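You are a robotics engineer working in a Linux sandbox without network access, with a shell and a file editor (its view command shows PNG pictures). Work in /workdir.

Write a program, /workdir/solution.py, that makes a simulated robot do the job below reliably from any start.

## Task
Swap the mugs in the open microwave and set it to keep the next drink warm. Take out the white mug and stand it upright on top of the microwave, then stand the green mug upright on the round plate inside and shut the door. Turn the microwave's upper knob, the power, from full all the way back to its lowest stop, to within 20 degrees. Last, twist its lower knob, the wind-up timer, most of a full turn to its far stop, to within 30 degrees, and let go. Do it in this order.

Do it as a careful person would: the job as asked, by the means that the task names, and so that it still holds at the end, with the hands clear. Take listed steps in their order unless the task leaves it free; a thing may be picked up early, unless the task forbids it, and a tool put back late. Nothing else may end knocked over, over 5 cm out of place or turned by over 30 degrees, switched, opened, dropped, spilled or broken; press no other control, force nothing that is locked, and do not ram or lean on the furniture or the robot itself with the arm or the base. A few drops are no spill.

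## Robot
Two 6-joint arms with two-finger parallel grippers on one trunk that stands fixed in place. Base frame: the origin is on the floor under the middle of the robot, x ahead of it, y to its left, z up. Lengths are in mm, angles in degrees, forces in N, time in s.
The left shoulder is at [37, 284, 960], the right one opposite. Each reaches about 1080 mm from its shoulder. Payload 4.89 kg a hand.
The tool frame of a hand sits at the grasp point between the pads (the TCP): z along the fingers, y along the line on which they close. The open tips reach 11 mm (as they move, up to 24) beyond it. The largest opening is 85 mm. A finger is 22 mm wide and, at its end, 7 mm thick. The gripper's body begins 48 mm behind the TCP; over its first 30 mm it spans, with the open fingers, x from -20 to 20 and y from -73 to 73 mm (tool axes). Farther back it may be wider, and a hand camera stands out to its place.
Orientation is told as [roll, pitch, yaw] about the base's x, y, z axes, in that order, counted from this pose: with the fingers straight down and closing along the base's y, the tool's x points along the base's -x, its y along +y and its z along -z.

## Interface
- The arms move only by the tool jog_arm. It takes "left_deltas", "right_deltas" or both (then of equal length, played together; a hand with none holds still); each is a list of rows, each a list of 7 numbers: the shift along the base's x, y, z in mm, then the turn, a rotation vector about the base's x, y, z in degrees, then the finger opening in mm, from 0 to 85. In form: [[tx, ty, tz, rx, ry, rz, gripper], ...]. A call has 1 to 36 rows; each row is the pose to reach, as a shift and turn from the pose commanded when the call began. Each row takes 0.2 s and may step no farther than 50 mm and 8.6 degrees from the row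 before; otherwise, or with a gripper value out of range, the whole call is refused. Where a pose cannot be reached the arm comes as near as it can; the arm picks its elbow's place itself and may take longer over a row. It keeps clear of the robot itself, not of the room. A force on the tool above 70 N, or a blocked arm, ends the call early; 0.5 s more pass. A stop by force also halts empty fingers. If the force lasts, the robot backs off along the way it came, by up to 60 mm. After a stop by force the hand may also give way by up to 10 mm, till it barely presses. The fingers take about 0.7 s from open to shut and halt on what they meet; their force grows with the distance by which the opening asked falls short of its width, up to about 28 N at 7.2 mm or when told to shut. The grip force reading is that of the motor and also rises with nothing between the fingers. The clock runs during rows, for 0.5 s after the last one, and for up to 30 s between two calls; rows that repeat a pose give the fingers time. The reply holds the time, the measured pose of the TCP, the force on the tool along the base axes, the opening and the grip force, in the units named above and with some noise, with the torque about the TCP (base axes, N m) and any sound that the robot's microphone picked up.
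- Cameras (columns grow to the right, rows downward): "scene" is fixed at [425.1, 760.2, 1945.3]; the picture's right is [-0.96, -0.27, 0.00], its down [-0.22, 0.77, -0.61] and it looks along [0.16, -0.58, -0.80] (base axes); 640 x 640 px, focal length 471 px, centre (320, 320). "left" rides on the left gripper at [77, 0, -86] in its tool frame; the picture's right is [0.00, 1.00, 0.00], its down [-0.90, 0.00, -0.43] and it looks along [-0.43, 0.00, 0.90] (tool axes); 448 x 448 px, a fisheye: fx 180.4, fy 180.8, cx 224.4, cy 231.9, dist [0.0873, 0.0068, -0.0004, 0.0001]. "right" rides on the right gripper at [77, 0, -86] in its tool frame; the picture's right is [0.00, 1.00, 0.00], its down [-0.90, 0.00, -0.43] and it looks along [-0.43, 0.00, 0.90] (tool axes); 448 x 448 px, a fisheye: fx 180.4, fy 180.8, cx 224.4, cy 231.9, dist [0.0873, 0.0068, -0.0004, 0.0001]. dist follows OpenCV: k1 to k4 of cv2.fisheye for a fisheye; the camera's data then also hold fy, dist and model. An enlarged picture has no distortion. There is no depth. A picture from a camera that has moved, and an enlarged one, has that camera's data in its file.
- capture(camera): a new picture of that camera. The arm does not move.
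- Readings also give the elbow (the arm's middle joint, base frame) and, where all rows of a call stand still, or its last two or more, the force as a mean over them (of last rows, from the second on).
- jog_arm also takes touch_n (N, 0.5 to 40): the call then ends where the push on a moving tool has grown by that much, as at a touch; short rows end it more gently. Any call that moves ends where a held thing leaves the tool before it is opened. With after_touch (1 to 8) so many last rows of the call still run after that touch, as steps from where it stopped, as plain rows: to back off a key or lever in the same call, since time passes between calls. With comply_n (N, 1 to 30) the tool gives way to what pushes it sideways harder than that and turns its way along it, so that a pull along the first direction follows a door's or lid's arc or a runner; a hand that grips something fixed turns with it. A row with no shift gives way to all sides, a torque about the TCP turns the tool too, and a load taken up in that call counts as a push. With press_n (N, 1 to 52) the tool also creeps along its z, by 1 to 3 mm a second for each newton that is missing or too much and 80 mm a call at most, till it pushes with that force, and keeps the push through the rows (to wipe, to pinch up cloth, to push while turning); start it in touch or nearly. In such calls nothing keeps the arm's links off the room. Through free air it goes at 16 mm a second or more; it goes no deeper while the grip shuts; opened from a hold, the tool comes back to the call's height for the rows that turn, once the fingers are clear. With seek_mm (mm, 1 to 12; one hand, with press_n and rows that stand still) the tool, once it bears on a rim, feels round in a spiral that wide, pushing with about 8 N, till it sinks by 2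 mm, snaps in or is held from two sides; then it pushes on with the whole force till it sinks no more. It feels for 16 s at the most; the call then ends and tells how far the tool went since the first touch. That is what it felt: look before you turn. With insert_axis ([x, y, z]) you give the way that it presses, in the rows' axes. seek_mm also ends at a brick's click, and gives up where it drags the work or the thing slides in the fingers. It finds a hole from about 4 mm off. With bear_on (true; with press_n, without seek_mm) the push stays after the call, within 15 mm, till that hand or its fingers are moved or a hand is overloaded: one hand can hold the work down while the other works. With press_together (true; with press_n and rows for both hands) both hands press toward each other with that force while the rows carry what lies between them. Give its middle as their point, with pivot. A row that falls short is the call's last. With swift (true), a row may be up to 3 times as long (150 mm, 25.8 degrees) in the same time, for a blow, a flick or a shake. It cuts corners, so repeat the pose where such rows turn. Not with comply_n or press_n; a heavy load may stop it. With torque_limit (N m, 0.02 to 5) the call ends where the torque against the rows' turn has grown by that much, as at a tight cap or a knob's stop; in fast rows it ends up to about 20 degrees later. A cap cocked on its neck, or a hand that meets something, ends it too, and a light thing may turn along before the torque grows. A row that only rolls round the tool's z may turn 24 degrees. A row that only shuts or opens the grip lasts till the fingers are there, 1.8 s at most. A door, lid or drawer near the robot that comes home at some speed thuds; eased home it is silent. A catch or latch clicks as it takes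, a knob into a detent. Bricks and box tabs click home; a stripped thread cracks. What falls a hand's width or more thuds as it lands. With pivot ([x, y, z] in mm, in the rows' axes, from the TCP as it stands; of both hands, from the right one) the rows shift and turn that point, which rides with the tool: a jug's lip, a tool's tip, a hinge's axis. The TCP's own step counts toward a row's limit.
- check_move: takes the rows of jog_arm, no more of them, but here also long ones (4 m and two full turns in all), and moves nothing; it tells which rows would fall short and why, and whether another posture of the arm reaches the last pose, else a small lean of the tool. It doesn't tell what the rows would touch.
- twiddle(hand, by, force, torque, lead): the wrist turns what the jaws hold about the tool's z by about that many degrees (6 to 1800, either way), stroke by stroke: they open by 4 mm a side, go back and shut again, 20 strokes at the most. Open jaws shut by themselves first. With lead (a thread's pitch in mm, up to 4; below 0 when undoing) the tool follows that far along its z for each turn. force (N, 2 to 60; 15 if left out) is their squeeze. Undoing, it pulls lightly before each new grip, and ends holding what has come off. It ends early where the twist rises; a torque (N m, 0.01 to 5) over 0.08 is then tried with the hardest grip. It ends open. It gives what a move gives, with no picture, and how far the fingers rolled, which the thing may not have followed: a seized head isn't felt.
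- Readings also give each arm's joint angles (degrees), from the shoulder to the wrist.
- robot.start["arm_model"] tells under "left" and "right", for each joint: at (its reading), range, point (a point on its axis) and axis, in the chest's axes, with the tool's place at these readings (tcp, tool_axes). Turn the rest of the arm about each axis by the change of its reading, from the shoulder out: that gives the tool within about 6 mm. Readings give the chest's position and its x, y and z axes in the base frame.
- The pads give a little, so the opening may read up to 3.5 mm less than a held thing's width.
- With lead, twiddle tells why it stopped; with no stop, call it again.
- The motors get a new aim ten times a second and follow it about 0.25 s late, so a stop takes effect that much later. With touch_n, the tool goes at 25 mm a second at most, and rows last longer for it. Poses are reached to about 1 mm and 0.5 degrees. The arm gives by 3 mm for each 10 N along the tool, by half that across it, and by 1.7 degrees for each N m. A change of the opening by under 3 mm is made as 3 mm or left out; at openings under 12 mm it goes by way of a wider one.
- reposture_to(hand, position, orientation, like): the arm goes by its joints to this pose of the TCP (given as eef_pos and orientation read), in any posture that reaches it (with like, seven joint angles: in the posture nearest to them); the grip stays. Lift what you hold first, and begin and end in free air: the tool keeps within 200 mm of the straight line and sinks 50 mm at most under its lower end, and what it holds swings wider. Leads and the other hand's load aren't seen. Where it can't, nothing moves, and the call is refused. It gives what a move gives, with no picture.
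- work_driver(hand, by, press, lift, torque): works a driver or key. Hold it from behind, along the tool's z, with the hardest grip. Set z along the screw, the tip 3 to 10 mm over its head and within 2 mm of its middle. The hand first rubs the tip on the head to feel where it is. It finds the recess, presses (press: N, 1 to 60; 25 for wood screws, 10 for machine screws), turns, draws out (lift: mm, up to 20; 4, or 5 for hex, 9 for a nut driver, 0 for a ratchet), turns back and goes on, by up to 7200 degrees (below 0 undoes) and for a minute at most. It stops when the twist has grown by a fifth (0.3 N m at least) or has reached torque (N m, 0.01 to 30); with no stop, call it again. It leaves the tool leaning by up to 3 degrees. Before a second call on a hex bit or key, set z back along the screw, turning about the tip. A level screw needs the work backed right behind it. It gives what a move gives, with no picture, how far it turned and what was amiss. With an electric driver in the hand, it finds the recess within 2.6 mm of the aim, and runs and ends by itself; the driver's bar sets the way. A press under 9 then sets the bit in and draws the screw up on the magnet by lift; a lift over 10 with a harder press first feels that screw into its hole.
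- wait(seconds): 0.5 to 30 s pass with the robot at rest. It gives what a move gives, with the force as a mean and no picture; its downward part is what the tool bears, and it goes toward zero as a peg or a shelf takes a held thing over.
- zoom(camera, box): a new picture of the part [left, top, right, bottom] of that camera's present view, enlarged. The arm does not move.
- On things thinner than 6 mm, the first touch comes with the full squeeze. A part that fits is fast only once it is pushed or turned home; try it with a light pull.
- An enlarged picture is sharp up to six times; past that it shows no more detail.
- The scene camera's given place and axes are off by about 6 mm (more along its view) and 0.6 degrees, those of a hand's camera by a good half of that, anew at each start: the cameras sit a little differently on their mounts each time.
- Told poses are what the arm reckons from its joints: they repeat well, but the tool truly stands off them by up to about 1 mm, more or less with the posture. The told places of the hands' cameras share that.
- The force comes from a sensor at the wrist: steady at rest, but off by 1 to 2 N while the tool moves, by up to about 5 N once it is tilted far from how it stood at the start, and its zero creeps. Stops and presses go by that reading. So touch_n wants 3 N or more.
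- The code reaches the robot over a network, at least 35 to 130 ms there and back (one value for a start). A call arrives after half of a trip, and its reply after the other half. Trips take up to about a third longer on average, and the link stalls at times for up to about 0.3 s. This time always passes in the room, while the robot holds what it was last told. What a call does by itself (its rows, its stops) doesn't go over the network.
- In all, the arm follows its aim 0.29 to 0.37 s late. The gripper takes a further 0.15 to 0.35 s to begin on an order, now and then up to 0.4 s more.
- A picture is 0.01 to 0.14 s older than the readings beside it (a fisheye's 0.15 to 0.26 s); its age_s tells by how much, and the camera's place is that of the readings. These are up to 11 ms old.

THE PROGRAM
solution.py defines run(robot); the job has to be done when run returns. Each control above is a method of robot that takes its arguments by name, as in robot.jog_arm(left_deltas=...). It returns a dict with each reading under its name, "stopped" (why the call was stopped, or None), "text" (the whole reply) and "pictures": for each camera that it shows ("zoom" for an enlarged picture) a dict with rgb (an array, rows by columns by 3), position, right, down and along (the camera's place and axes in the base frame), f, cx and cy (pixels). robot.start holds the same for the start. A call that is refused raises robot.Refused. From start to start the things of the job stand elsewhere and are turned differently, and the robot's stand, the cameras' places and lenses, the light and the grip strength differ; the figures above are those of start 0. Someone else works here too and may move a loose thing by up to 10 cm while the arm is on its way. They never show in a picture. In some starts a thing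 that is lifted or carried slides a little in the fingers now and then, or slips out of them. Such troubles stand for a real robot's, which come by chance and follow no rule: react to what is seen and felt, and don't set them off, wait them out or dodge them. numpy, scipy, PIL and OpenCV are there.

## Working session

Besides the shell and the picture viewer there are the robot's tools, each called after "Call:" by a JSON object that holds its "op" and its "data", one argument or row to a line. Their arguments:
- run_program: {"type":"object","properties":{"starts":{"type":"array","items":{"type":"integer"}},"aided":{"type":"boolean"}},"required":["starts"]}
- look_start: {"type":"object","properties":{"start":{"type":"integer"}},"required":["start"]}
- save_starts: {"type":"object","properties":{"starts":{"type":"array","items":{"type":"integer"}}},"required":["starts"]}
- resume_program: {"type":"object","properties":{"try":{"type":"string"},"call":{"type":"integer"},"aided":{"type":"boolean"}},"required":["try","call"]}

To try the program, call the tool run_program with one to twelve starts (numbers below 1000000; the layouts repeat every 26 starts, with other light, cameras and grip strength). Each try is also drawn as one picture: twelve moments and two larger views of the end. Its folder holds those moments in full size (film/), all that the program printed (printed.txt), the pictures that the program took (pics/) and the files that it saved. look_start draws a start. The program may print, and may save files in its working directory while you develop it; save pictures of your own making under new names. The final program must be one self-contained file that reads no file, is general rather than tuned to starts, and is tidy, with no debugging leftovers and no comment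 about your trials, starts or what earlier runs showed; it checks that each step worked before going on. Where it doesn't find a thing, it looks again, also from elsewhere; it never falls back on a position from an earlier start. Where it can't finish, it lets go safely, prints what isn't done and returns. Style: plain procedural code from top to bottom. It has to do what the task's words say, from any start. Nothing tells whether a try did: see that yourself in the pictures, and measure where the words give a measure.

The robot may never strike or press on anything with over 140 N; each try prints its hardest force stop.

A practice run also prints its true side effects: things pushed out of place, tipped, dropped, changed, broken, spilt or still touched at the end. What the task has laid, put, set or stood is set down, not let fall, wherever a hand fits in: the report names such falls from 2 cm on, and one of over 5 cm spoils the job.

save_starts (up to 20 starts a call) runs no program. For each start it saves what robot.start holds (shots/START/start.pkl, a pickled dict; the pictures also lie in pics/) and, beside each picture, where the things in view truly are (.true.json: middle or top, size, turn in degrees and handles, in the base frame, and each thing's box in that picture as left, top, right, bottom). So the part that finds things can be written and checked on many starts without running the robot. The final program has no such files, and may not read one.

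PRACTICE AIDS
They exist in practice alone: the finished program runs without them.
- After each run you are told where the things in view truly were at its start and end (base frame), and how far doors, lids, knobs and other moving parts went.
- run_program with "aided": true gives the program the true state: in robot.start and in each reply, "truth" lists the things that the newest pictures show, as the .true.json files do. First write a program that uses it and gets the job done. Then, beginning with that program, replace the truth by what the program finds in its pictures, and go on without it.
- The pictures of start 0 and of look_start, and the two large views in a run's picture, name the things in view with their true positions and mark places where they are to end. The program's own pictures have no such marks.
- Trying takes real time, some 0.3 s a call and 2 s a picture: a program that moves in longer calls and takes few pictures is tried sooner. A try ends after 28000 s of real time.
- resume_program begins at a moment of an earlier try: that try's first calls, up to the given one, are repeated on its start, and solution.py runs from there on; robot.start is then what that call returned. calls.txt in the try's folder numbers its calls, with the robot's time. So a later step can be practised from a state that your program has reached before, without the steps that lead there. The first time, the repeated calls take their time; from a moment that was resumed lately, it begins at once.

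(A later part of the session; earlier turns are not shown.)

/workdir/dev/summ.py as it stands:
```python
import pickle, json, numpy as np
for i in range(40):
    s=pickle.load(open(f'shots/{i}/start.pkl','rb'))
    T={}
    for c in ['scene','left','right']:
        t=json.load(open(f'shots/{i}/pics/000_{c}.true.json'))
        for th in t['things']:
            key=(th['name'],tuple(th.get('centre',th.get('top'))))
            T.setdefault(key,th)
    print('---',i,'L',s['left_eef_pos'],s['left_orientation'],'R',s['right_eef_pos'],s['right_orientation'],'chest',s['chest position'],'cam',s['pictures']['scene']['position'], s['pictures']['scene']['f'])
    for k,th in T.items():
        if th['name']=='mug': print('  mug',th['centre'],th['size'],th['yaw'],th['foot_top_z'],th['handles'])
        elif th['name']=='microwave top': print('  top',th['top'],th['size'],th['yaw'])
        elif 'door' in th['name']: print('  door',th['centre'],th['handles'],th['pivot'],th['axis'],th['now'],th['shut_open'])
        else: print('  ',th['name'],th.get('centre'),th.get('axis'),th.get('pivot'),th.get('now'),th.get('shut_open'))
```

```bash
cd /workdir && python3 dev/summ.py | tail -n +191 | head -60; grep -h -o '{"name": "microwave plate[^}]*}' shots/*/pics/*.true.json | sort | uniq | head -12
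cat > dev/mont.py <<'E'
import sys, cv2, numpy as np
def mont(paths, out, cols, size=None):
    ims=[cv2.imread(p) for p in paths]
    if size: ims=[cv2.resize(i,(size,size),interpolation=cv2.INTER_AREA) for i in ims]
    for im,p in zip(ims,paths): cv2.putText(im,p[-28:],(3,14),cv2.FONT_HERSHEY_SIMPLEX,0.45,(0,255,255),1)
    while len(ims)%cols: ims.append(np.zeros_like(ims[0]))
    cv2.imwrite(out,np.vstack([np.hstack(ims[i:i+cols]) for i in range(0,len(ims),cols)]))
if __name__=='__main__':
    mont(sys.argv[4:],sys.argv[1],int(sys.argv[2]),int(sys.argv[3]) or None)
E
python3 dev/mont.py dev/m1.png 4 480 $(for i in 1 2 3 4 5 6 7 8 9 10 11 12; do echo shots/$i/pics/000_scene.png; done)
python3 dev/mont.py dev/m2.png 4 480 $(for i in 13 14 15 16 17 18 19 20 21 22 23 24; do echo shots/$i/pics/000_scene.png; done)
```

```text
   microwave plate None None None None None
  door [532.0, 594.0, 1121.0] [[398.0, 670.0, 1121.0]] [704.0, 578.0, 1115.0] [0.0, 0.0, -1.0] 100.0 [0.0, 100.0]
   microwave power dial [690.0, 176.0, 1174.0] [1.0, 0.0, 0.0] [704.0, 176.0, 1174.0] 180.0 [0.0, 180.0]
   microwave timer dial [690.0, 176.0, 1077.0] [1.0, 0.0, 0.0] [704.0, 176.0, 1077.0] 0.0 [0.0, 300.0]
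   bread roll [823.0, -460.0, 1007.0] None None None None
  mug [874.0, -287.0, 1025.0] [117.0, 78.0, 90.0] -110.0 [980.0, 1070.0] [[856.0, -336.0, 1031.0]]
--- 23 L [322.0, 217.2, 1425.2] [0.0, 0.0, -0.1] R [374.3, -103.5, 1425.0] [0.0, 0.0, 0.0] chest [0.1, -0.1, 960.2] cam [ 123.9  691.7 1867.3] 709.5
  mug [800.0, 198.0, 1077.0] [117.0, 78.0, 90.0] -4.0 [1032.0, 1122.0] [[851.0, 194.0, 1083.0]]
  top [848.0, 200.0, 1250.0] [440.0, 305.0] -90.0
  mug [734.0, -161.0, 1025.0] [117.0, 78.0, 90.0] 179.0 [980.0, 1070.0] [[683.0, -160.0, 1031.0]]
   microwave plate None None None None None
  door [482.0, 444.0, 1121.0] [[349.0, 520.0, 1121.0]] [654.0, 428.0, 1115.0] [0.0, 0.0, -1.0] 100.0 [0.0, 100.0]
   microwave power dial [640.0, 26.0, 1174.0] [1.0, 0.0, 0.0] [654.0, 26.0, 1174.0] 180.0 [0.0, 180.0]
   microwave timer dial [640.0, 26.0, 1077.0] [1.0, 0.0, 0.0] [654.0, 26.0, 1077.0] 0.0 [0.0, 300.0]
--- 24 L [262.8, 395.2, 1450.7] [0.0, 0.0, 0.0] R [512.7, -282.0, 1229.3] [0.0, 0.0, 0.0] chest [-0.0, -0.3, 960.0] cam [-274.1  771.9 1556.7] 653.0
  mug [887.0, 430.0, 1077.0] [117.0, 78.0, 90.0] -88.0 [1032.0, 1122.0] [[888.0, 379.0, 1083.0]]
  top [848.0, 400.0, 1250.0] [440.0, 305.0] -90.0
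  mug [859.0, 76.0, 1025.0] [117.0, 78.0, 90.0] 33.0 [980.0, 1070.0] [[902.0, 104.0, 1031.0]]
   microwave plate None None None None None
  door [482.0, 644.0, 1121.0] [[348.0, 720.0, 1121.0]] [654.0, 628.0, 1115.0] [0.0, 0.0, -1.0] 100.0 [0.0, 100.0]
   microwave power dial [640.0, 226.0, 1174.0] [1.0, 0.0, 0.0] [654.0, 226.0, 1174.0] 180.0 [0.0, 180.0]
   microwave timer dial [640.0, 226.0, 1077.0] [1.0, 0.0, 0.0] [654.0, 226.0, 1077.0] 0.0 [0.0, 300.0]
   bread roll [773.0, -410.0, 1007.0] None None None None
  mug [824.0, -237.0, 1025.0] [117.0, 78.0, 90.0] -110.0 [980.0, 1070.0] [[806.0, -286.0, 1031.0]]
--- 25 L [336.5, 335.1, 1424.4] [0.0, 0.0, 0.0] R [512.7, -282.2, 1229.2] [0.0, 0.1, 0.0] chest [0.0, 0.0, 959.9] cam [-144.6  761.3 1720.8] 584.3
  mug [711.0, 396.0, 1077.0] [117.0, 78.0, 90.0] -131.0 [1032.0, 1122.0] [[677.0, 357.0, 1083.0]]
  top [748.0, 300.0, 1250.0] [440.0, 305.0] -90.0
  mug [600.0, -89.0, 1025.0] [117.0, 78.0, 90.0] -130.0 [980.0, 1070.0] [[567.0, -129.0, 1031.0]]
   microwave plate None None None None None
  door [382.0, 544.0, 1121.0] [[248.0, 620.0, 1121.0]] [554.0, 528.0, 1115.0] [0.0, 0.0, -1.0] 100.0 [0.0, 100.0]
   microwave power dial [540.0, 127.0, 1174.0] [1.0, 0.0, 0.0] [554.0, 127.0, 1174.0] 180.0 [0.0, 180.0]
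   microwave timer dial [540.0, 127.0, 1077.0] [1.0, 0.0, 0.0] [554.0, 127.0, 1077.0] 0.0 [0.0, 300.0]
  mug [724.0, -337.0, 1025.0] [117.0, 78.0, 90.0] -110.0 [980.0, 1070.0] [[706.0, -386.0, 1031.0]]
   bread roll [673.0, -510.0, 1007.0] None None None None
--- 26 L [315.4, 225.7, 1425.1] [0.0, 0.0, 0.0] R [384.6, -53.7, 1425.2] [0.0, -0.1, -0.1] chest [0.1, 0.0, 959.9] cam [ 100.6  793.7 1729.7] 506.9
  mug [821.0, 254.0, 1077.0] [117.0, 78.0, 90.0] 36.0 [1032.0, 1122.0] [[863.0, 284.0, 1083.0]]
  top [848.0, 200.0, 1250.0] [440.0, 305.0] -90.0
  mug [843.0, -288.0, 1025.0] [117.0, 78.0, 90.0] 45.0 [980.0, 1070.0] [[879.0, -251.0, 1031.0]]
  door [482.0, 444.0, 1121.0] [[349.0, 520.0, 1121.0]] [654.0, 428.0, 1115.0] [0.0, 0.0, -1.0] 100.0 [0.0, 100.0]
   microwave power dial [640.0, 26.0, 1174.0] [1.0, 0.0, 0.0] [654.0, 26.0, 1174.0] 180.0 [0.0, 180.0]
   microwave timer dial [640.0, 26.0, 1077.0] [1.0, 0.0, 0.0] [654.0, 26.0, 1077.0] 0.0 [0.0, 300.0]
--- 27 L [277.5, 384.4, 1425.3] [0.0, -0.1, 0.1] R [512.3, -281.8, 1229.3] [0.0, 0.0, 0.0] chest [0.0, -0.2, 959.8] cam [-722.2  696.1 1502.7] 879.2
  mug [879.0, 499.0, 1077.0] [117.0, 78.0, 90.0] 5.0 [1032.0, 1122.0] [[930.0, 503.0, 1083.0]]
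  top [848.0, 400.0, 1250.0] [440.0, 305.0] -90.0
  mug [888.0, 23.0, 1025.0] [117.0, 78.0, 90.0] -98.0 [980.0, 1070.0] [[881.0, -28.0, 1031.0]]
   microwave plate None None None None None
  door [482.0, 644.0, 1121.0] [[348.0, 720.0, 1121.0]] [654.0, 628.0, 1115.0] [0.0, 0.0, -1.0] 100.0 [0.0, 100.0]
   microwave power dial [640.0, 226.0, 1174.0] [1.0, 0.0, 0.0] [654.0, 226.0, 1174.0] 180.0 [0.0, 180.0]
   microwave timer dial [640.0, 226.0, 1077.0] [1.0, 0.0, 0.0] [654.0, 226.0, 1077.0] 0.0 [0.0, 300.0]
   bread roll [773.0, -410.0, 1007.0] None None None None
  mug [824.0, -237.0, 1025.0] [117.0, 78.0, 90.0] -110.0 [980.0, 1070.0] [[806.0, -286.0, 1031.0]]
--- 28 L [312.4, 230.3, 1425.0] [0.0, 0.0, 0.0] R [380.0, -78.3, 1425.6] [0.1, -0.2, 0.0] chest [-0.0, -0.1, 960.0] cam [ 480.3  122.8 2299.2] 605.1
  mug [856.0, 195.0, 1077.0] [117.0, 78.0, 90.0] 180.0 [1032.0, 1122.0] [[805.0, 195.0, 1083.0]]
  top [848.0, 200.0, 1250.0] [440.0, 305.0] -90.0
  mug [894.0, -201.0, 1025.0] [117.0, 78.0, 90.0] -136.0 [980.0, 1070.0] [[857.0, -237.0, 1031.0]]
   microwave plate None None None None None
  door [482.0, 444.0, 1121.0] [[349.0, 520.0, 1121.0]] [654.0, 428.0, 1115.0] [0.0, 0.0, -1.0] 100.0 [0.0, 100.0]
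   microwave power dial [640.0, 26.0, 1174.0] [1.0, 0.0, 0.0] [654.0, 26.0, 1174.0] 180.0 [0.0, 180.0]
   microwave timer dial [640.0, 26.0, 1077.0] [1.0, 0.0, 0.0] [654.0, 26.0, 1077.0] 0.0 [0.0, 300.0]
--- 29 L [304.4, 240.5, 1425.1] [0.0, 0.0, 0.0] R [372.2, -108.1, 1424.9] [0.0, 0.0, 0.0] chest [0.0, -0.1, 959.9] cam [-676.8 1800.4 1975.1] 879.2
{"name": "microwave plate", "top": [634.0, 348.0, 1032.0], "size": [197.0, 197.0], "yaw": -90.0}
{"name": "microwave plate", "top": [684.0, 297.0, 1032.0], "size": [197.0, 197.0], "yaw": -90.0}
{"name": "microwave plate", "top": [684.0, 298.0, 1032.0], "size": [197.0, 197.0], "yaw": -90.0}
{"name": "microwave plate", "top": [734.0, -253.0, 1032.0], "size": [197.0, 197.0], "yaw": -90.0}
{"name": "microwave plate", "top": [734.0, 348.0, 1032.0], "size": [197.0, 197.0], "yaw": -90.0}
{"name": "microwave plate", "top": [783.0, -103.0, 1032.0], "size": [197.0, 197.0], "yaw": -90.0}
{"name": "microwave plate", "top": [834.0, 247.0, 1032.0], "size": [197.0, 197.0], "yaw": -90.0}
{"name": "microwave plate", "top": [834.0, 447.0, 1032.0], "size": [197.0, 197.0], "yaw": -90.0}
{"name": "microwave plate", "top": [884.0, 398.0, 1032.0], "size": [197.0, 197.0], "yaw": -90.0}
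{"name": "microwave plate", "top": [884.0, 497.0, 1032.0], "size": [197.0, 197.0], "yaw": -90.0}
```

View /workdir/dev/m1.png

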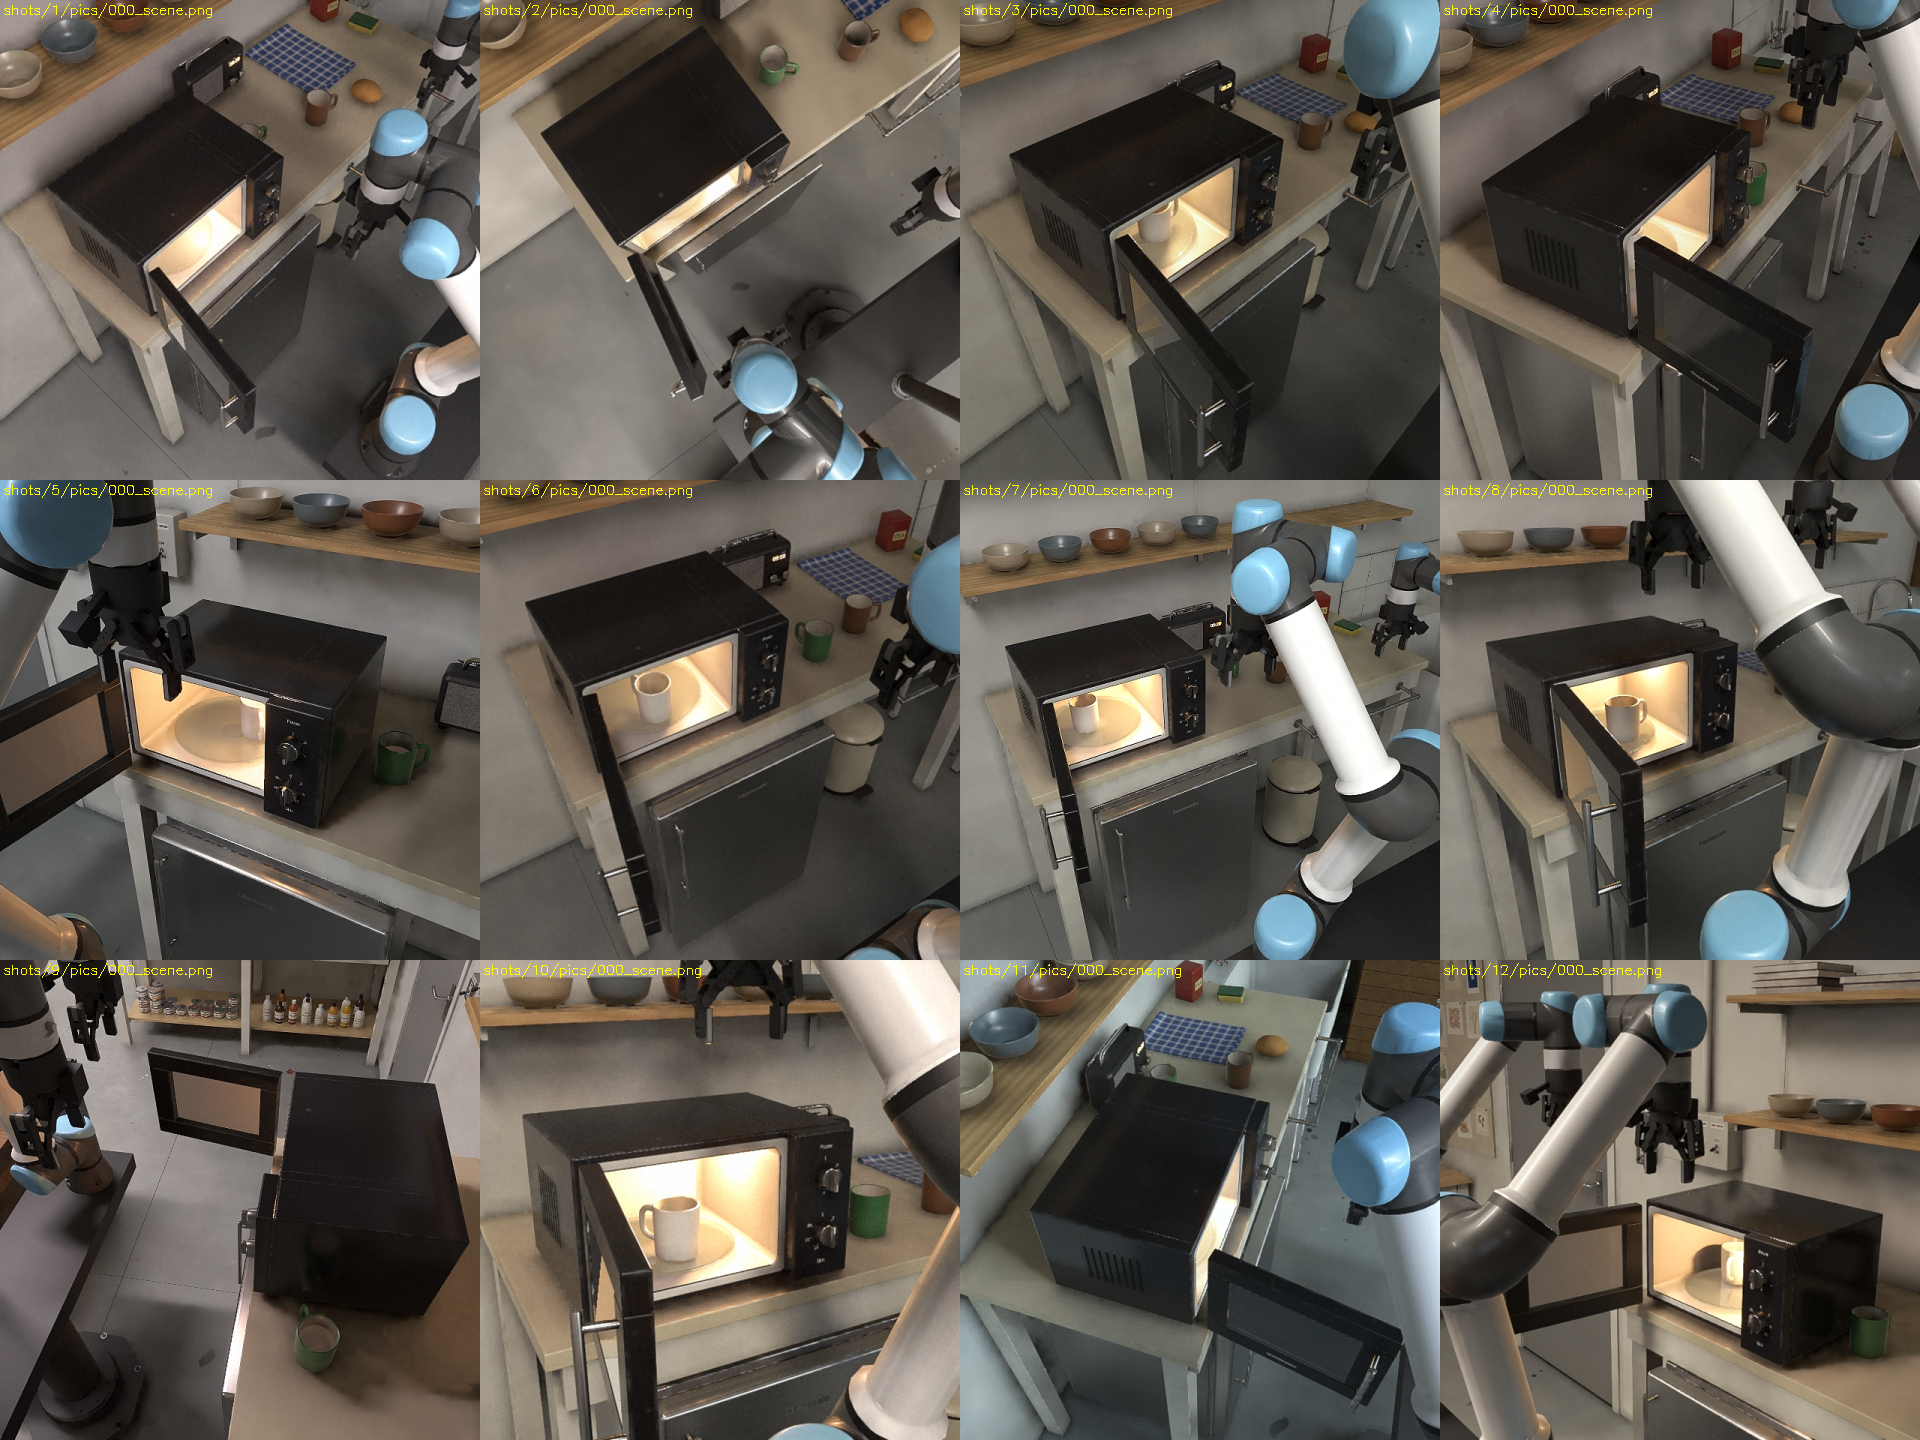

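View /workdir/dev/m2.png

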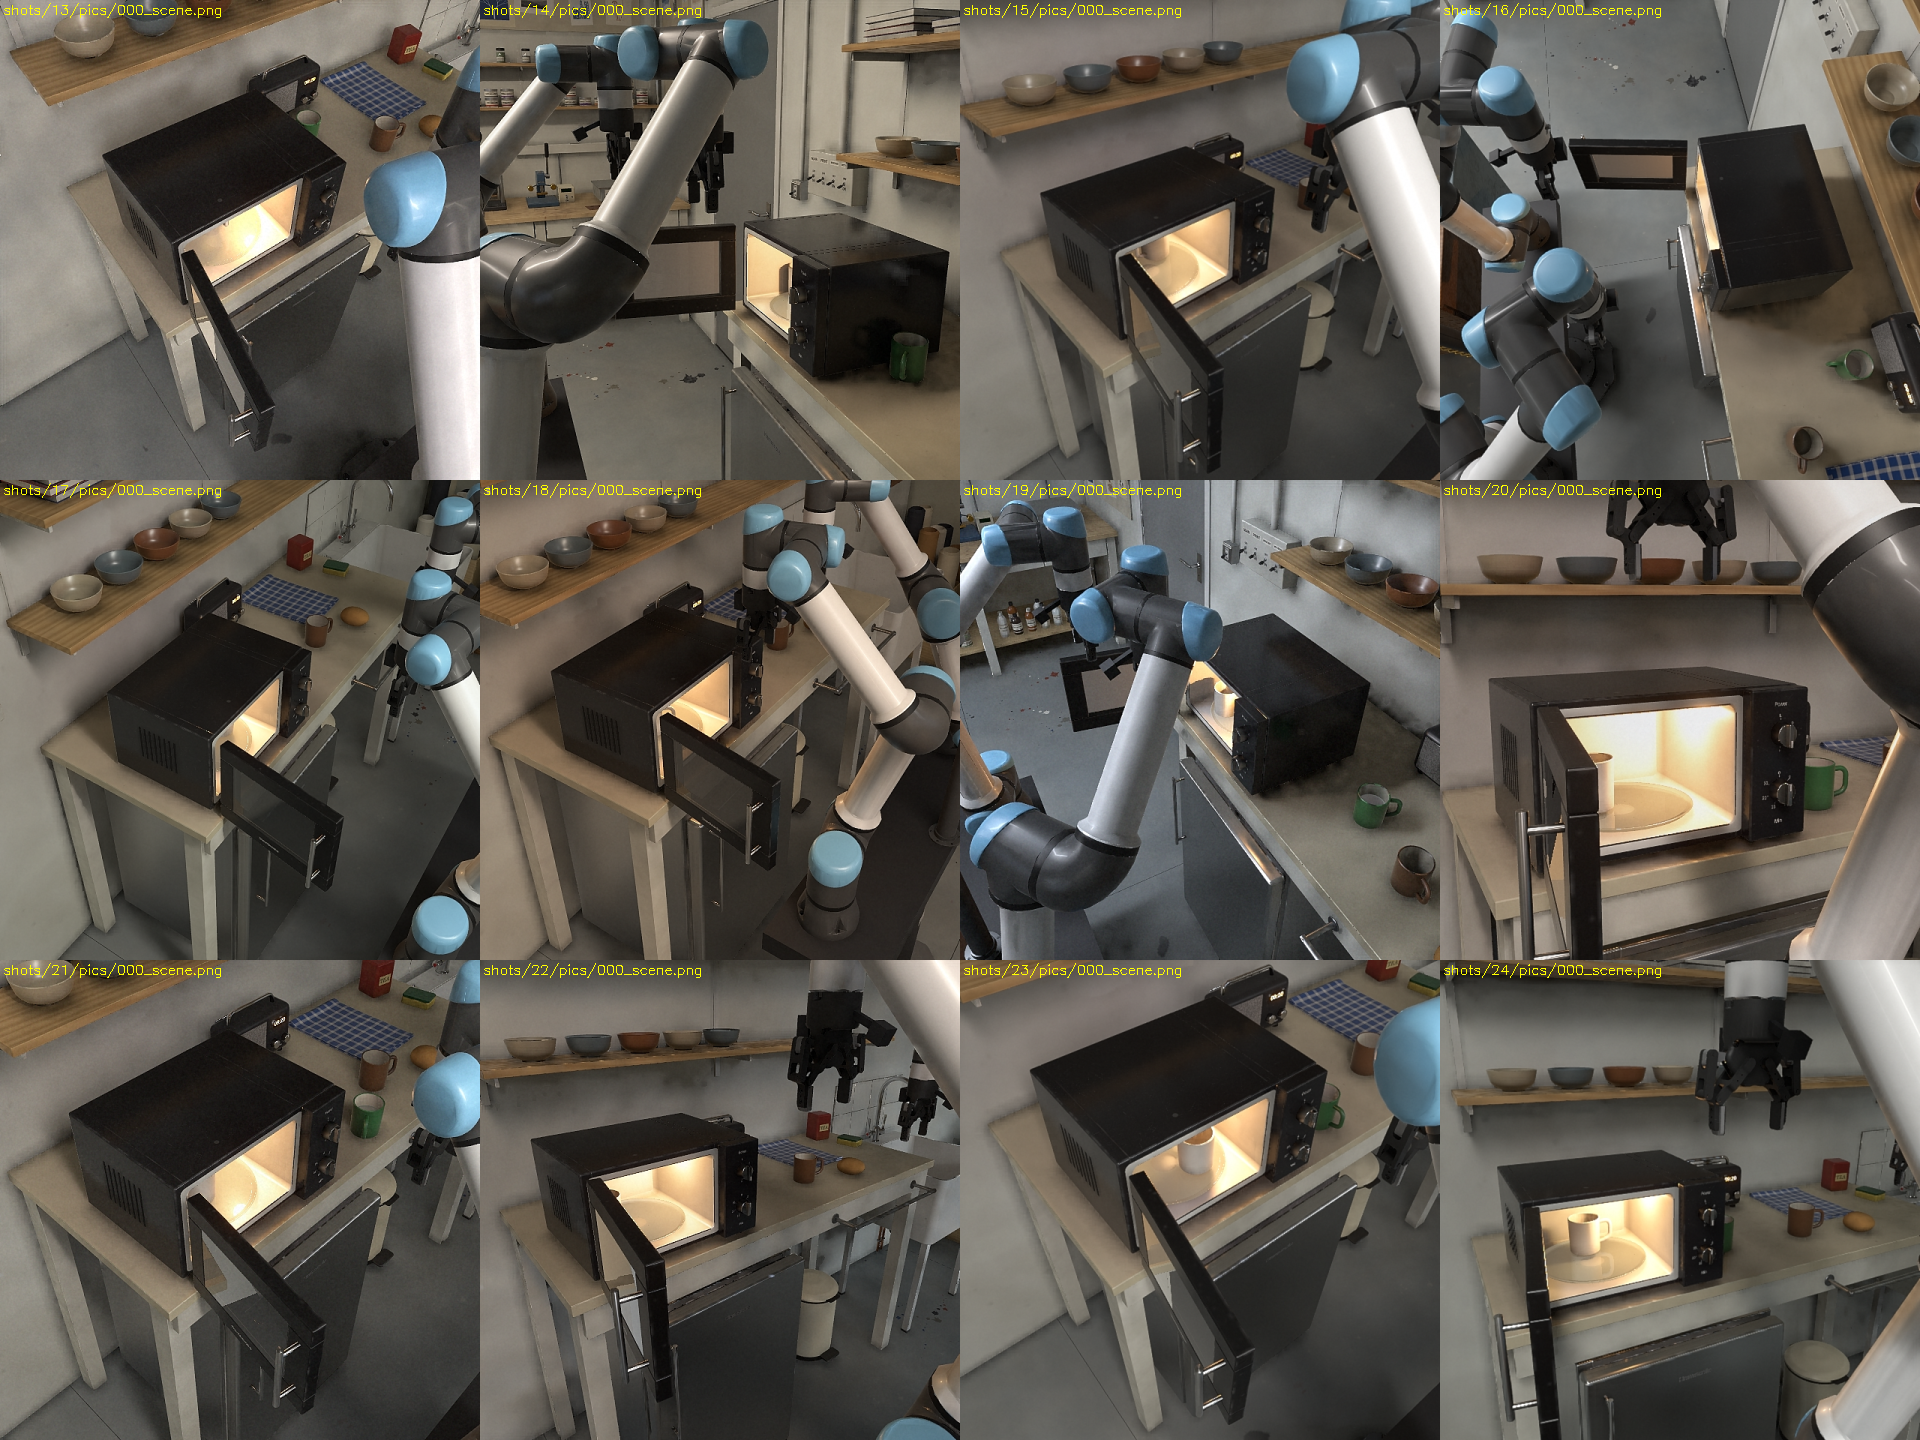

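```bash
cd /workdir && python3 dev/mont.py dev/m3.png 4 448 $(for i in 1 5 10 12 14 7; do echo shots/$i/pics/000_left.png shots/$i/pics/000_right.png; done)
```

```text
(no output)
```

View /workdir/dev/m3.png

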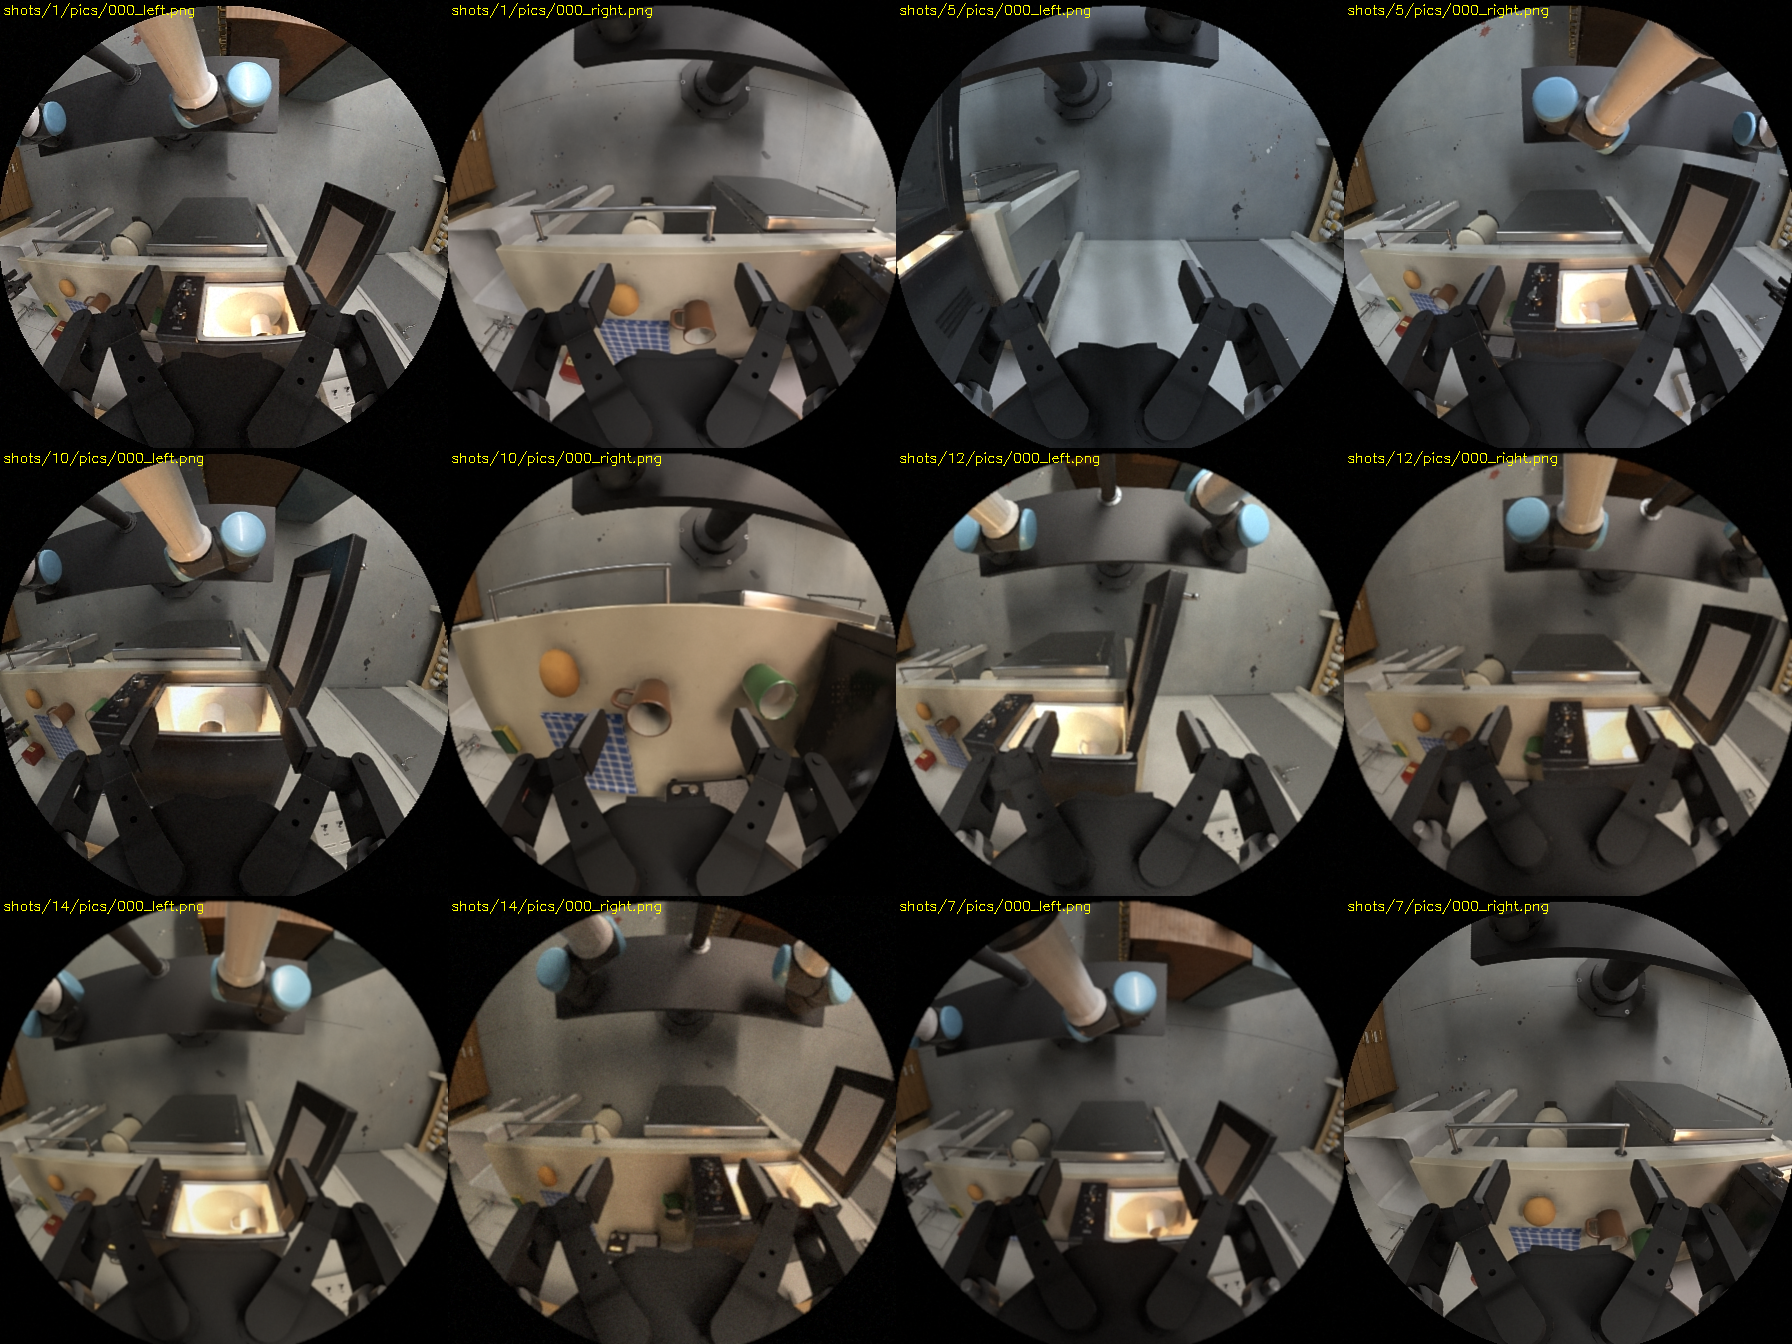

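```bash
cd /workdir && cat > dev/base.py <<'E'
import numpy as np, cv2, pickle
from scipy.spatial.transform import Rotation as Rot
DOWN = np.diag([-1.0, 1.0, -1.0])
def rot_of(r, hand): return Rot.from_euler('xyz', r[hand+'_orientation'], degrees=True).as_matrix() @ DOWN
def aim(yaw, pitch, roll=0.0):
    """tool pointing at azimuth yaw, pitch below the horizon; roll 0: camera under/behind, 180: camera on top"""
    return Rot.from_euler('z', yaw, degrees=True).as_matrix() @ Rot.from_euler('y', pitch-90, degrees=True).as_matrix() @ DOWN @ Rot.from_euler('z', roll, degrees=True).as_matrix()
def ik(hand, p, R, flip):
    m = np.array([1, 1 if hand=='left' else -1, 1.0])
    p = np.asarray(p)*m; z = R[:,2]*m; x = R[:,0]*m
    c = p - 242*z - [60,420,960]
    r = np.hypot(c[0], c[1])
    if r < 140: return None
    az = np.arctan2(c[1], c[0]) + np.arcsin(134/r)
    u = np.array([np.cos(az), np.sin(az), 0]); n = np.array([np.sin(az), -np.cos(az), 0])
    q6 = np.arccos(np.clip(z@n,-1,1)) * (-1 if flip else 1)
    d = (z - n*np.cos(q6))/np.sin(q6)
    th = np.arctan2(-d@u, -d[2])
    w = u*np.cos(th) - np.array([0,0,1])*np.sin(th)
    a, b = c@u - 100*np.cos(th), c[2] + 100*np.sin(th)
    k = (a*a+b*b-425**2-392**2)/(2*425*392)
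    if abs(k)>1: return None
    q4 = np.arccos(k); q2 = np.arctan2(a,b) - np.arctan2(392*np.sin(q4), 425+392*np.cos(q4))
    q5 = (np.degrees(q2+q4-th)+76.5)%360-76.5
    q7 = np.arctan2(np.cross(-w,x)@(-z), -w@x)
    return np.array([-np.degrees(az), np.degrees(q2), 0, np.degrees(q4), q5, np.degrees(q6), np.degrees(q7)])
S = {}
def go(robot, hand, p, R, grip=85, step=40, **kw):
    r = S['r']
    p0 = np.array(r[hand+'_eef_pos']); R0 = rot_of(r, hand)
    dp = np.asarray(p,float)-p0; dr = Rot.from_matrix(R@R0.T).as_rotvec(degrees=True)
    n = int(max(1, np.ceil(np.linalg.norm(dp)/step), np.ceil(np.linalg.norm(dr)/8)))
    rows = [[*(dp*k/n), *(dr*k/n), grip] for k in range(1,n+1)]
    rows = [[float(v) for v in row] for row in rows]
    S['r'] = r = robot.jog_arm(**{hand+'_deltas':rows}, **kw)
    print(hand, 'to', np.round(p), '->', r[hand+'_eef_pos'], r[hand+'_joint angles'], 'stop', r['stopped'], 'F', r[hand+'_contact_force'], 'M', r[hand+'_moment'], 'w', r[hand+'_gripper_width'], 't', r['time'], list(r.get('pictures',{})))
    return r
def repost(robot, hand, p, R, flip):
    q = ik(hand, p, R, flip)
    print('ik', q)
    e = Rot.from_matrix(R@DOWN).as_euler('xyz', degrees=True)
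    S['r'] = r = robot.reposture_to(hand=hand, position=[float(v) for v in p], orientation=[float(v) for v in e], like=[float(v) for v in q])
    print(r['text'])
    return r
E
cat > dev/t1.py <<'E'
import sys; sys.path.insert(0,'dev')
from base import *
for i in [0,1,5]:
    s=pickle.load(open(f'shots/{i}/start.pkl','rb'))
    for h in ['left','right']:
        print(np.round(ik(h,s[h+'_eef_pos'],rot_of(s,h),False),1), s[h+'_joint angles'])
print(np.round(ik('left',[520,247,1150],aim(0,30),False)))
print(np.round(ik('right',[520,200,1150],aim(0,10,180),True)))
print(np.round(ik('right',[450,-200,1400],aim(0,30,180),True)))
print(np.round(ik('right',[720,-288,1130],aim(0,30,180),True)))
E
python3 dev/t1.py
```

```text
[ 9.7 -8.9  0.  46.  37.  90.   9.6] [9.7, -8.9, 0.0, 46.0, 37.0, 90.0, 9.6]
[28.4  8.6  0.  34.3 43.  90.  28.4] [28.4, 8.6, 0.0, 34.3, 43.0, 90.0, 28.4]
[-16.4 -17.2   0.   57.   39.8  90.  -16.4] [-16.4, -17.2, 0.0, 57.0, 39.8, 90.0, -16.4]
[ 0.5 -3.8  0.  80.9 77.1 90.   0.5] [0.5, -3.8, 0.0, 80.9, 77.1, 90.0, 0.5]
[ 0.5 -3.8  0.  80.9 77.1 90.   0.6] [0.5, -3.8, 0.0, 80.9, 77.0, 90.0, 0.5]
[-30.  -22.9   0.   59.3  36.4  89.9 -30.2] [-30.0, -22.9, 0.0, 59.3, 36.5, 89.9, -30.2]
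[  9. -17.   0. 135. 177.  97.   4.]
[  59.   42.    0.   46.  -20. -147.   16.]
[  23.   -3.    0.   58.  -66. -109.   12.]
[ -0.  15.   0.  80. -25. -90.  -0.]
```

```bash
cd /workdir && cat dev/base.py > solution.py && cat >> solution.py <<'E'
PICS=[]
def snap(robot, cam, box=None, name=''):
    r = robot.capture(camera=cam) if box is None else robot.zoom(camera=cam, box=box)
    p = r['pictures'][cam if box is None else 'zoom']
    PICS.append((name, cam, box, p, {k:v for k,v in r.items() if k!='pictures'}))
    if len(PICS)<3: print(r['text'], {k:v for k,v in p.items() if k!='rgb'}, p['rgb'].shape)
    return p
def run(robot):
    S['r']=robot.start
    print([m for m in dir(robot) if not m.startswith('__')])
    go(robot,'right',[450,-300,1400],aim(0,90))
    go(robot,'left',[480,247,1300],aim(0,50))
    snap(robot,'left',None,'a')
    snap(robot,'left',[124,100,324,300],'az')
    go(robot,'left',[560,247,1130],aim(0,30))
    snap(robot,'left',None,'b')
    snap(robot,'left',[124,130,324,330],'bz')
    go(robot,'left',[600,220,1200],aim(0,40))
    snap(robot,'left',None,'c')
    snap(robot,'left',[124,130,324,330],'cz')
    go(robot,'left',[560,150,1130],aim(20,30))
    snap(robot,'left',None,'d')
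    snap(robot,'left',[124,130,324,330],'dz')
    go(robot,'left',[560,26,1170],aim(0,25))
    snap(robot,'left',None,'e')
    snap(robot,'left',[124,130,324,330],'ez')
    go(robot,'right',[400,-200,1200],aim(60,45))
    snap(robot,'right',None,'f')
    snap(robot,'right',[124,100,324,300],'fz')
    snap(robot,'scene',None,'g')
    snap(robot,'scene',[280,180,480,380],'gz')
    go(robot,'right',[700,-288,1200],aim(0,55))
    snap(robot,'right',None,'h')
    snap(robot,'right',[164,140,284,260],'hz')
    go(robot,'right',[720,-288,1100],aim(0,35))
    snap(robot,'right',None,'i')
    snap(robot,'right',[154,190,294,330],'iz')
    pickle.dump(PICS,open('pics.pkl','wb'))
E
```

```text
(no output)
```

Call:
{"op": "run_program", "data": {
  "starts": [0],
  "aided": true
}}

```text
start 0: the program ran to its end; ended at 18 s after 27 calls; force stops 0; side effects: none; picture: runs/003_start0/film.png
truly, at the start (base frame, mm): mug middle [821.0, 254.0, 1077.0], turned 36.0 degrees; microwave top top [848.0, 200.0, 1250.0], turned -90.0 degrees; mug middle [843.0, -288.0, 1025.0], turned 45.0 degrees; microwave door middle [482.0, 444.0, 1121.0], turned to 100.0 degrees (shut 0.0, open 100.0); microwave power dial middle [640.0, 26.0, 1174.0], turned to 180.0 degrees (shut 0.0, open 180.0); microwave timer dial middle [640.0, 26.0, 1077.0], turned to 0.0 degrees (shut 0.0, open 300.0)
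truly, at the end (base frame, mm): mug middle [821.0, 254.0, 1077.0], turned 36.0 degrees; microwave top top [848.0, 200.0, 1250.0], turned -90.0 degrees; mug middle [843.0, -288.0, 1025.0], turned 45.0 degrees; microwave door middle [482.0, 444.0, 1121.0], turned to 100.0 degrees (shut 0.0, open 100.0); microwave power dial middle [640.0, 26.0, 1174.0], turned to 180.0 degrees (shut 0.0, open 180.0); microwave timer dial middle [640.0, 26.0, 1077.0], turned to 0.0 degrees (shut 0.0, open 300.0); mug middle [823.0, -438.0, 1025.0], turned -110.0 degrees; bread roll middle [773.0, -610.0, 1007.0]; microwave turntable middle [834.0, 247.0, 1028.0], turned to -0.0 degrees (shut 0.0, open 90.0); radio volume knob middle [1110.0, -322.0, 1036.0], turned to 0.0 degrees (shut 0.0, open 270.0); radio tuning knob middle [1110.0, -369.0, 1036.0], turned to 0.0 degrees (shut 0.0, open 270.0); radio middle [1162.0, -270.0, 1076.0], turned -90.0 degrees
truly, parts that move: microwave door turns from 0 (shut) to 100 (open) degrees: 100 at the start, 100 to 100 on the way, 100 at the end; microwave power dial turns from 0 (shut) to 180 (open) degrees: 180 at the start, 180 to 180 on the way, 180 at the end; microwave timer dial turns from 0 (shut) to 300 (open) degrees: 0 at the start, 0 to 0 on the way, 0 at the end; microwave turntable turns from 0 (shut) to 90 (open) degrees: -0 at the start, -0 to -0 on the way, -0 at the end; radio volume knob turns from 0 (shut) to 270 (open) degrees: 0 at the start, 0 to 0 on the way, 0 at the end; radio tuning knob turns from 0 (shut) to 270 (open) degrees: 0 at the start, 0 to 0 on the way, 0 at the end
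['Refused', '_answer', '_n', 'start']
right to [ 450 -300 1400] -> [449.5, -300.1, 1400.1] [-2.2, -1.5, 0.0, 50.5, 49.0, 89.8, -2.2] stop None F [0.0, -0.2, 0.3] M [0.01, 0.01, -0.01] w 85.2 t 1.9 []
left to [ 480  247 1300] -> [479.8, 246.9, 1299.8] [8.1, -24.3, 0.0, 103.2, 118.3, 95.2, 6.1] stop None F [0.5, 1.2, 2.1] M [-0.13, 0.25, -0.12] w 85.2 t 4.0 []
taken {'position': array([ 364.6,  246.6, 1316.6]), 'right': array([0.0027, 1.    , 0.0026]), 'down': array([ 0.4199, -0.0034,  0.9076]), 'along': array([ 0.9076, -0.0014, -0.4199]), 'f': 180.4, 'cx': 224.4, 'cy': 231.9, 'fy': 180.8, 'dist': array([ 0.0873,  0.0068, -0.0004,  0.0001]), 'model': 'fisheye', 'age_s': 0.192} (448, 448, 3)
1.77 times; it has an f, cx and cy of its own {'position': array([ 364.6,  246.6, 1316.6]), 'right': array([0.0027, 1.    , 0.0026]), 'down': array([ 0.4196, -0.0034,  0.9077]), 'along': array([ 0.9077, -0.0014, -0.4196]), 'f': 320.1, 'cx': 225.0, 'cy': 303.5, 'age_s': 0.192} (448, 448, 3)
left to [ 560  247 1130] -> [559.3, 247.3, 1130.4] [7.2, -9.3, 0.0, 132.7, 183.6, 96.1, 3.7] stop None F [0.7, 1.9, 2.4] M [-0.1, 0.34, -0.27] w 85.2 t 5.9 []
left to [ 600  220 1200] -> [600.7, 220.1, 1199.7] [10.4, -7.8, 0.0, 112.9, 154.6, 98.4, 6.8] stop None F [0.9, 1.6, 2.0] M [-0.12, 0.3, -0.22] w 85.2 t 7.4 []
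left to [ 560  150 1130] -> [559.7, 149.6, 1130.4] [31.3, 4.6, 0.0, 117.0, 169.0, 132.3, 32.0] stop None F [0.6, 2.1, 0.6] M [-0.14, 0.12, -0.23] w 85.2 t 8.9 []
left to [ 560   26 1170] -> [560.5, 25.5, 1169.4] [38.6, 9.9, 0.0, 109.4, 178.2, 124.7, 18.8] stop None F [0.9, 2.4, 2.5] M [-0.11, 0.37, -0.33] w 85.2 t 10.7 []
right to [ 400 -200 1200] -> [400.5, -199.9, 1200.8] [-14.7, -37.6, 0.0, 120.5, 98.4, 47.0, -68.5] stop None F [0.2, 2.3, 2.1] M [-0.36, 0.13, -0.14] w 85.2 t 13.6 []
right to [ 700 -288 1200] -> [699.9, -287.5, 1200.0] [-0.5, 3.9, 0.0, 92.3, 130.9, 89.2, -0.5] stop None F [-0.8, 0.3, -0.4] M [0.01, -0.16, -0.04] w 85.2 t 16.4 []
right to [ 720 -288 1100] -> [719.5, -288.3, 1100.0] [-0.4, 10.8, 0.0, 113.6, 179.4, 89.6, 0.1] stop None F [-1.5, 0.5, -0.2] M [0.02, -0.14, -0.06] w 85.2 t 17.9 []
```

```bash
cd /workdir && ls runs/003_start0 runs/003_start0/pics && cat runs/003_start0/calls.txt | head -30 && python3 dev/mont.py dev/m1.png 4 448 $(ls runs/003_start0/pics/*.png | grep -v 000_ | head -8) && python3 dev/mont.py dev/m2.png 4 448 $(ls runs/003_start0/pics/*.png | grep -v 000_ | tail -n +9)
```

```text
runs/003_start0:
calls.txt
film
film.png
pics
pics.pkl
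printed.txt
solution.py

runs/003_start0/pics:
000_left.json
000_left.png
000_right.json
000_right.png
000_scene.json
000_scene.png
003_left.json
003_left.png
004_zoom.json
004_zoom.png
007_left.json
007_left.png
008_zoom.json
008_zoom.png
010_left.json
010_left.png
011_zoom.json
011_zoom.png
013_left.json
013_left.png
014_zoom.json
014_zoom.png
016_left.json
016_left.png
017_zoom.json
017_zoom.png
020_right.json
020_right.png
021_zoom.json
021_zoom.png
022_scene.json
022_scene.png
023_zoom.json
023_zoom.png
025_right.json
025_right.png
026_zoom.json
026_zoom.png
028_right.json
028_right.png
029_zoom.json
029_zoom.png
1 1.9 s jog_arm
2 4.0 s jog_arm
3 4.1 s capture
4 4.2 s zoom
5 5.9 s jog_arm
6 6.0 s capture
7 6.1 s zoom
8 7.4 s jog_arm
9 7.5 s capture
10 7.6 s zoom
11 8.9 s jog_arm
12 9.0 s capture
13 9.1 s zoom
14 10.7 s jog_arm
15 10.8 s capture
16 10.9 s zoom
17 13.6 s jog_arm
18 13.7 s capture
19 13.8 s zoom
20 13.9 s capture
21 14.0 s zoom
22 16.4 s jog_arm
23 16.4 s capture
24 16.6 s zoom
25 17.9 s jog_arm
26 18.0 s capture
27 18.1 s zoom
```

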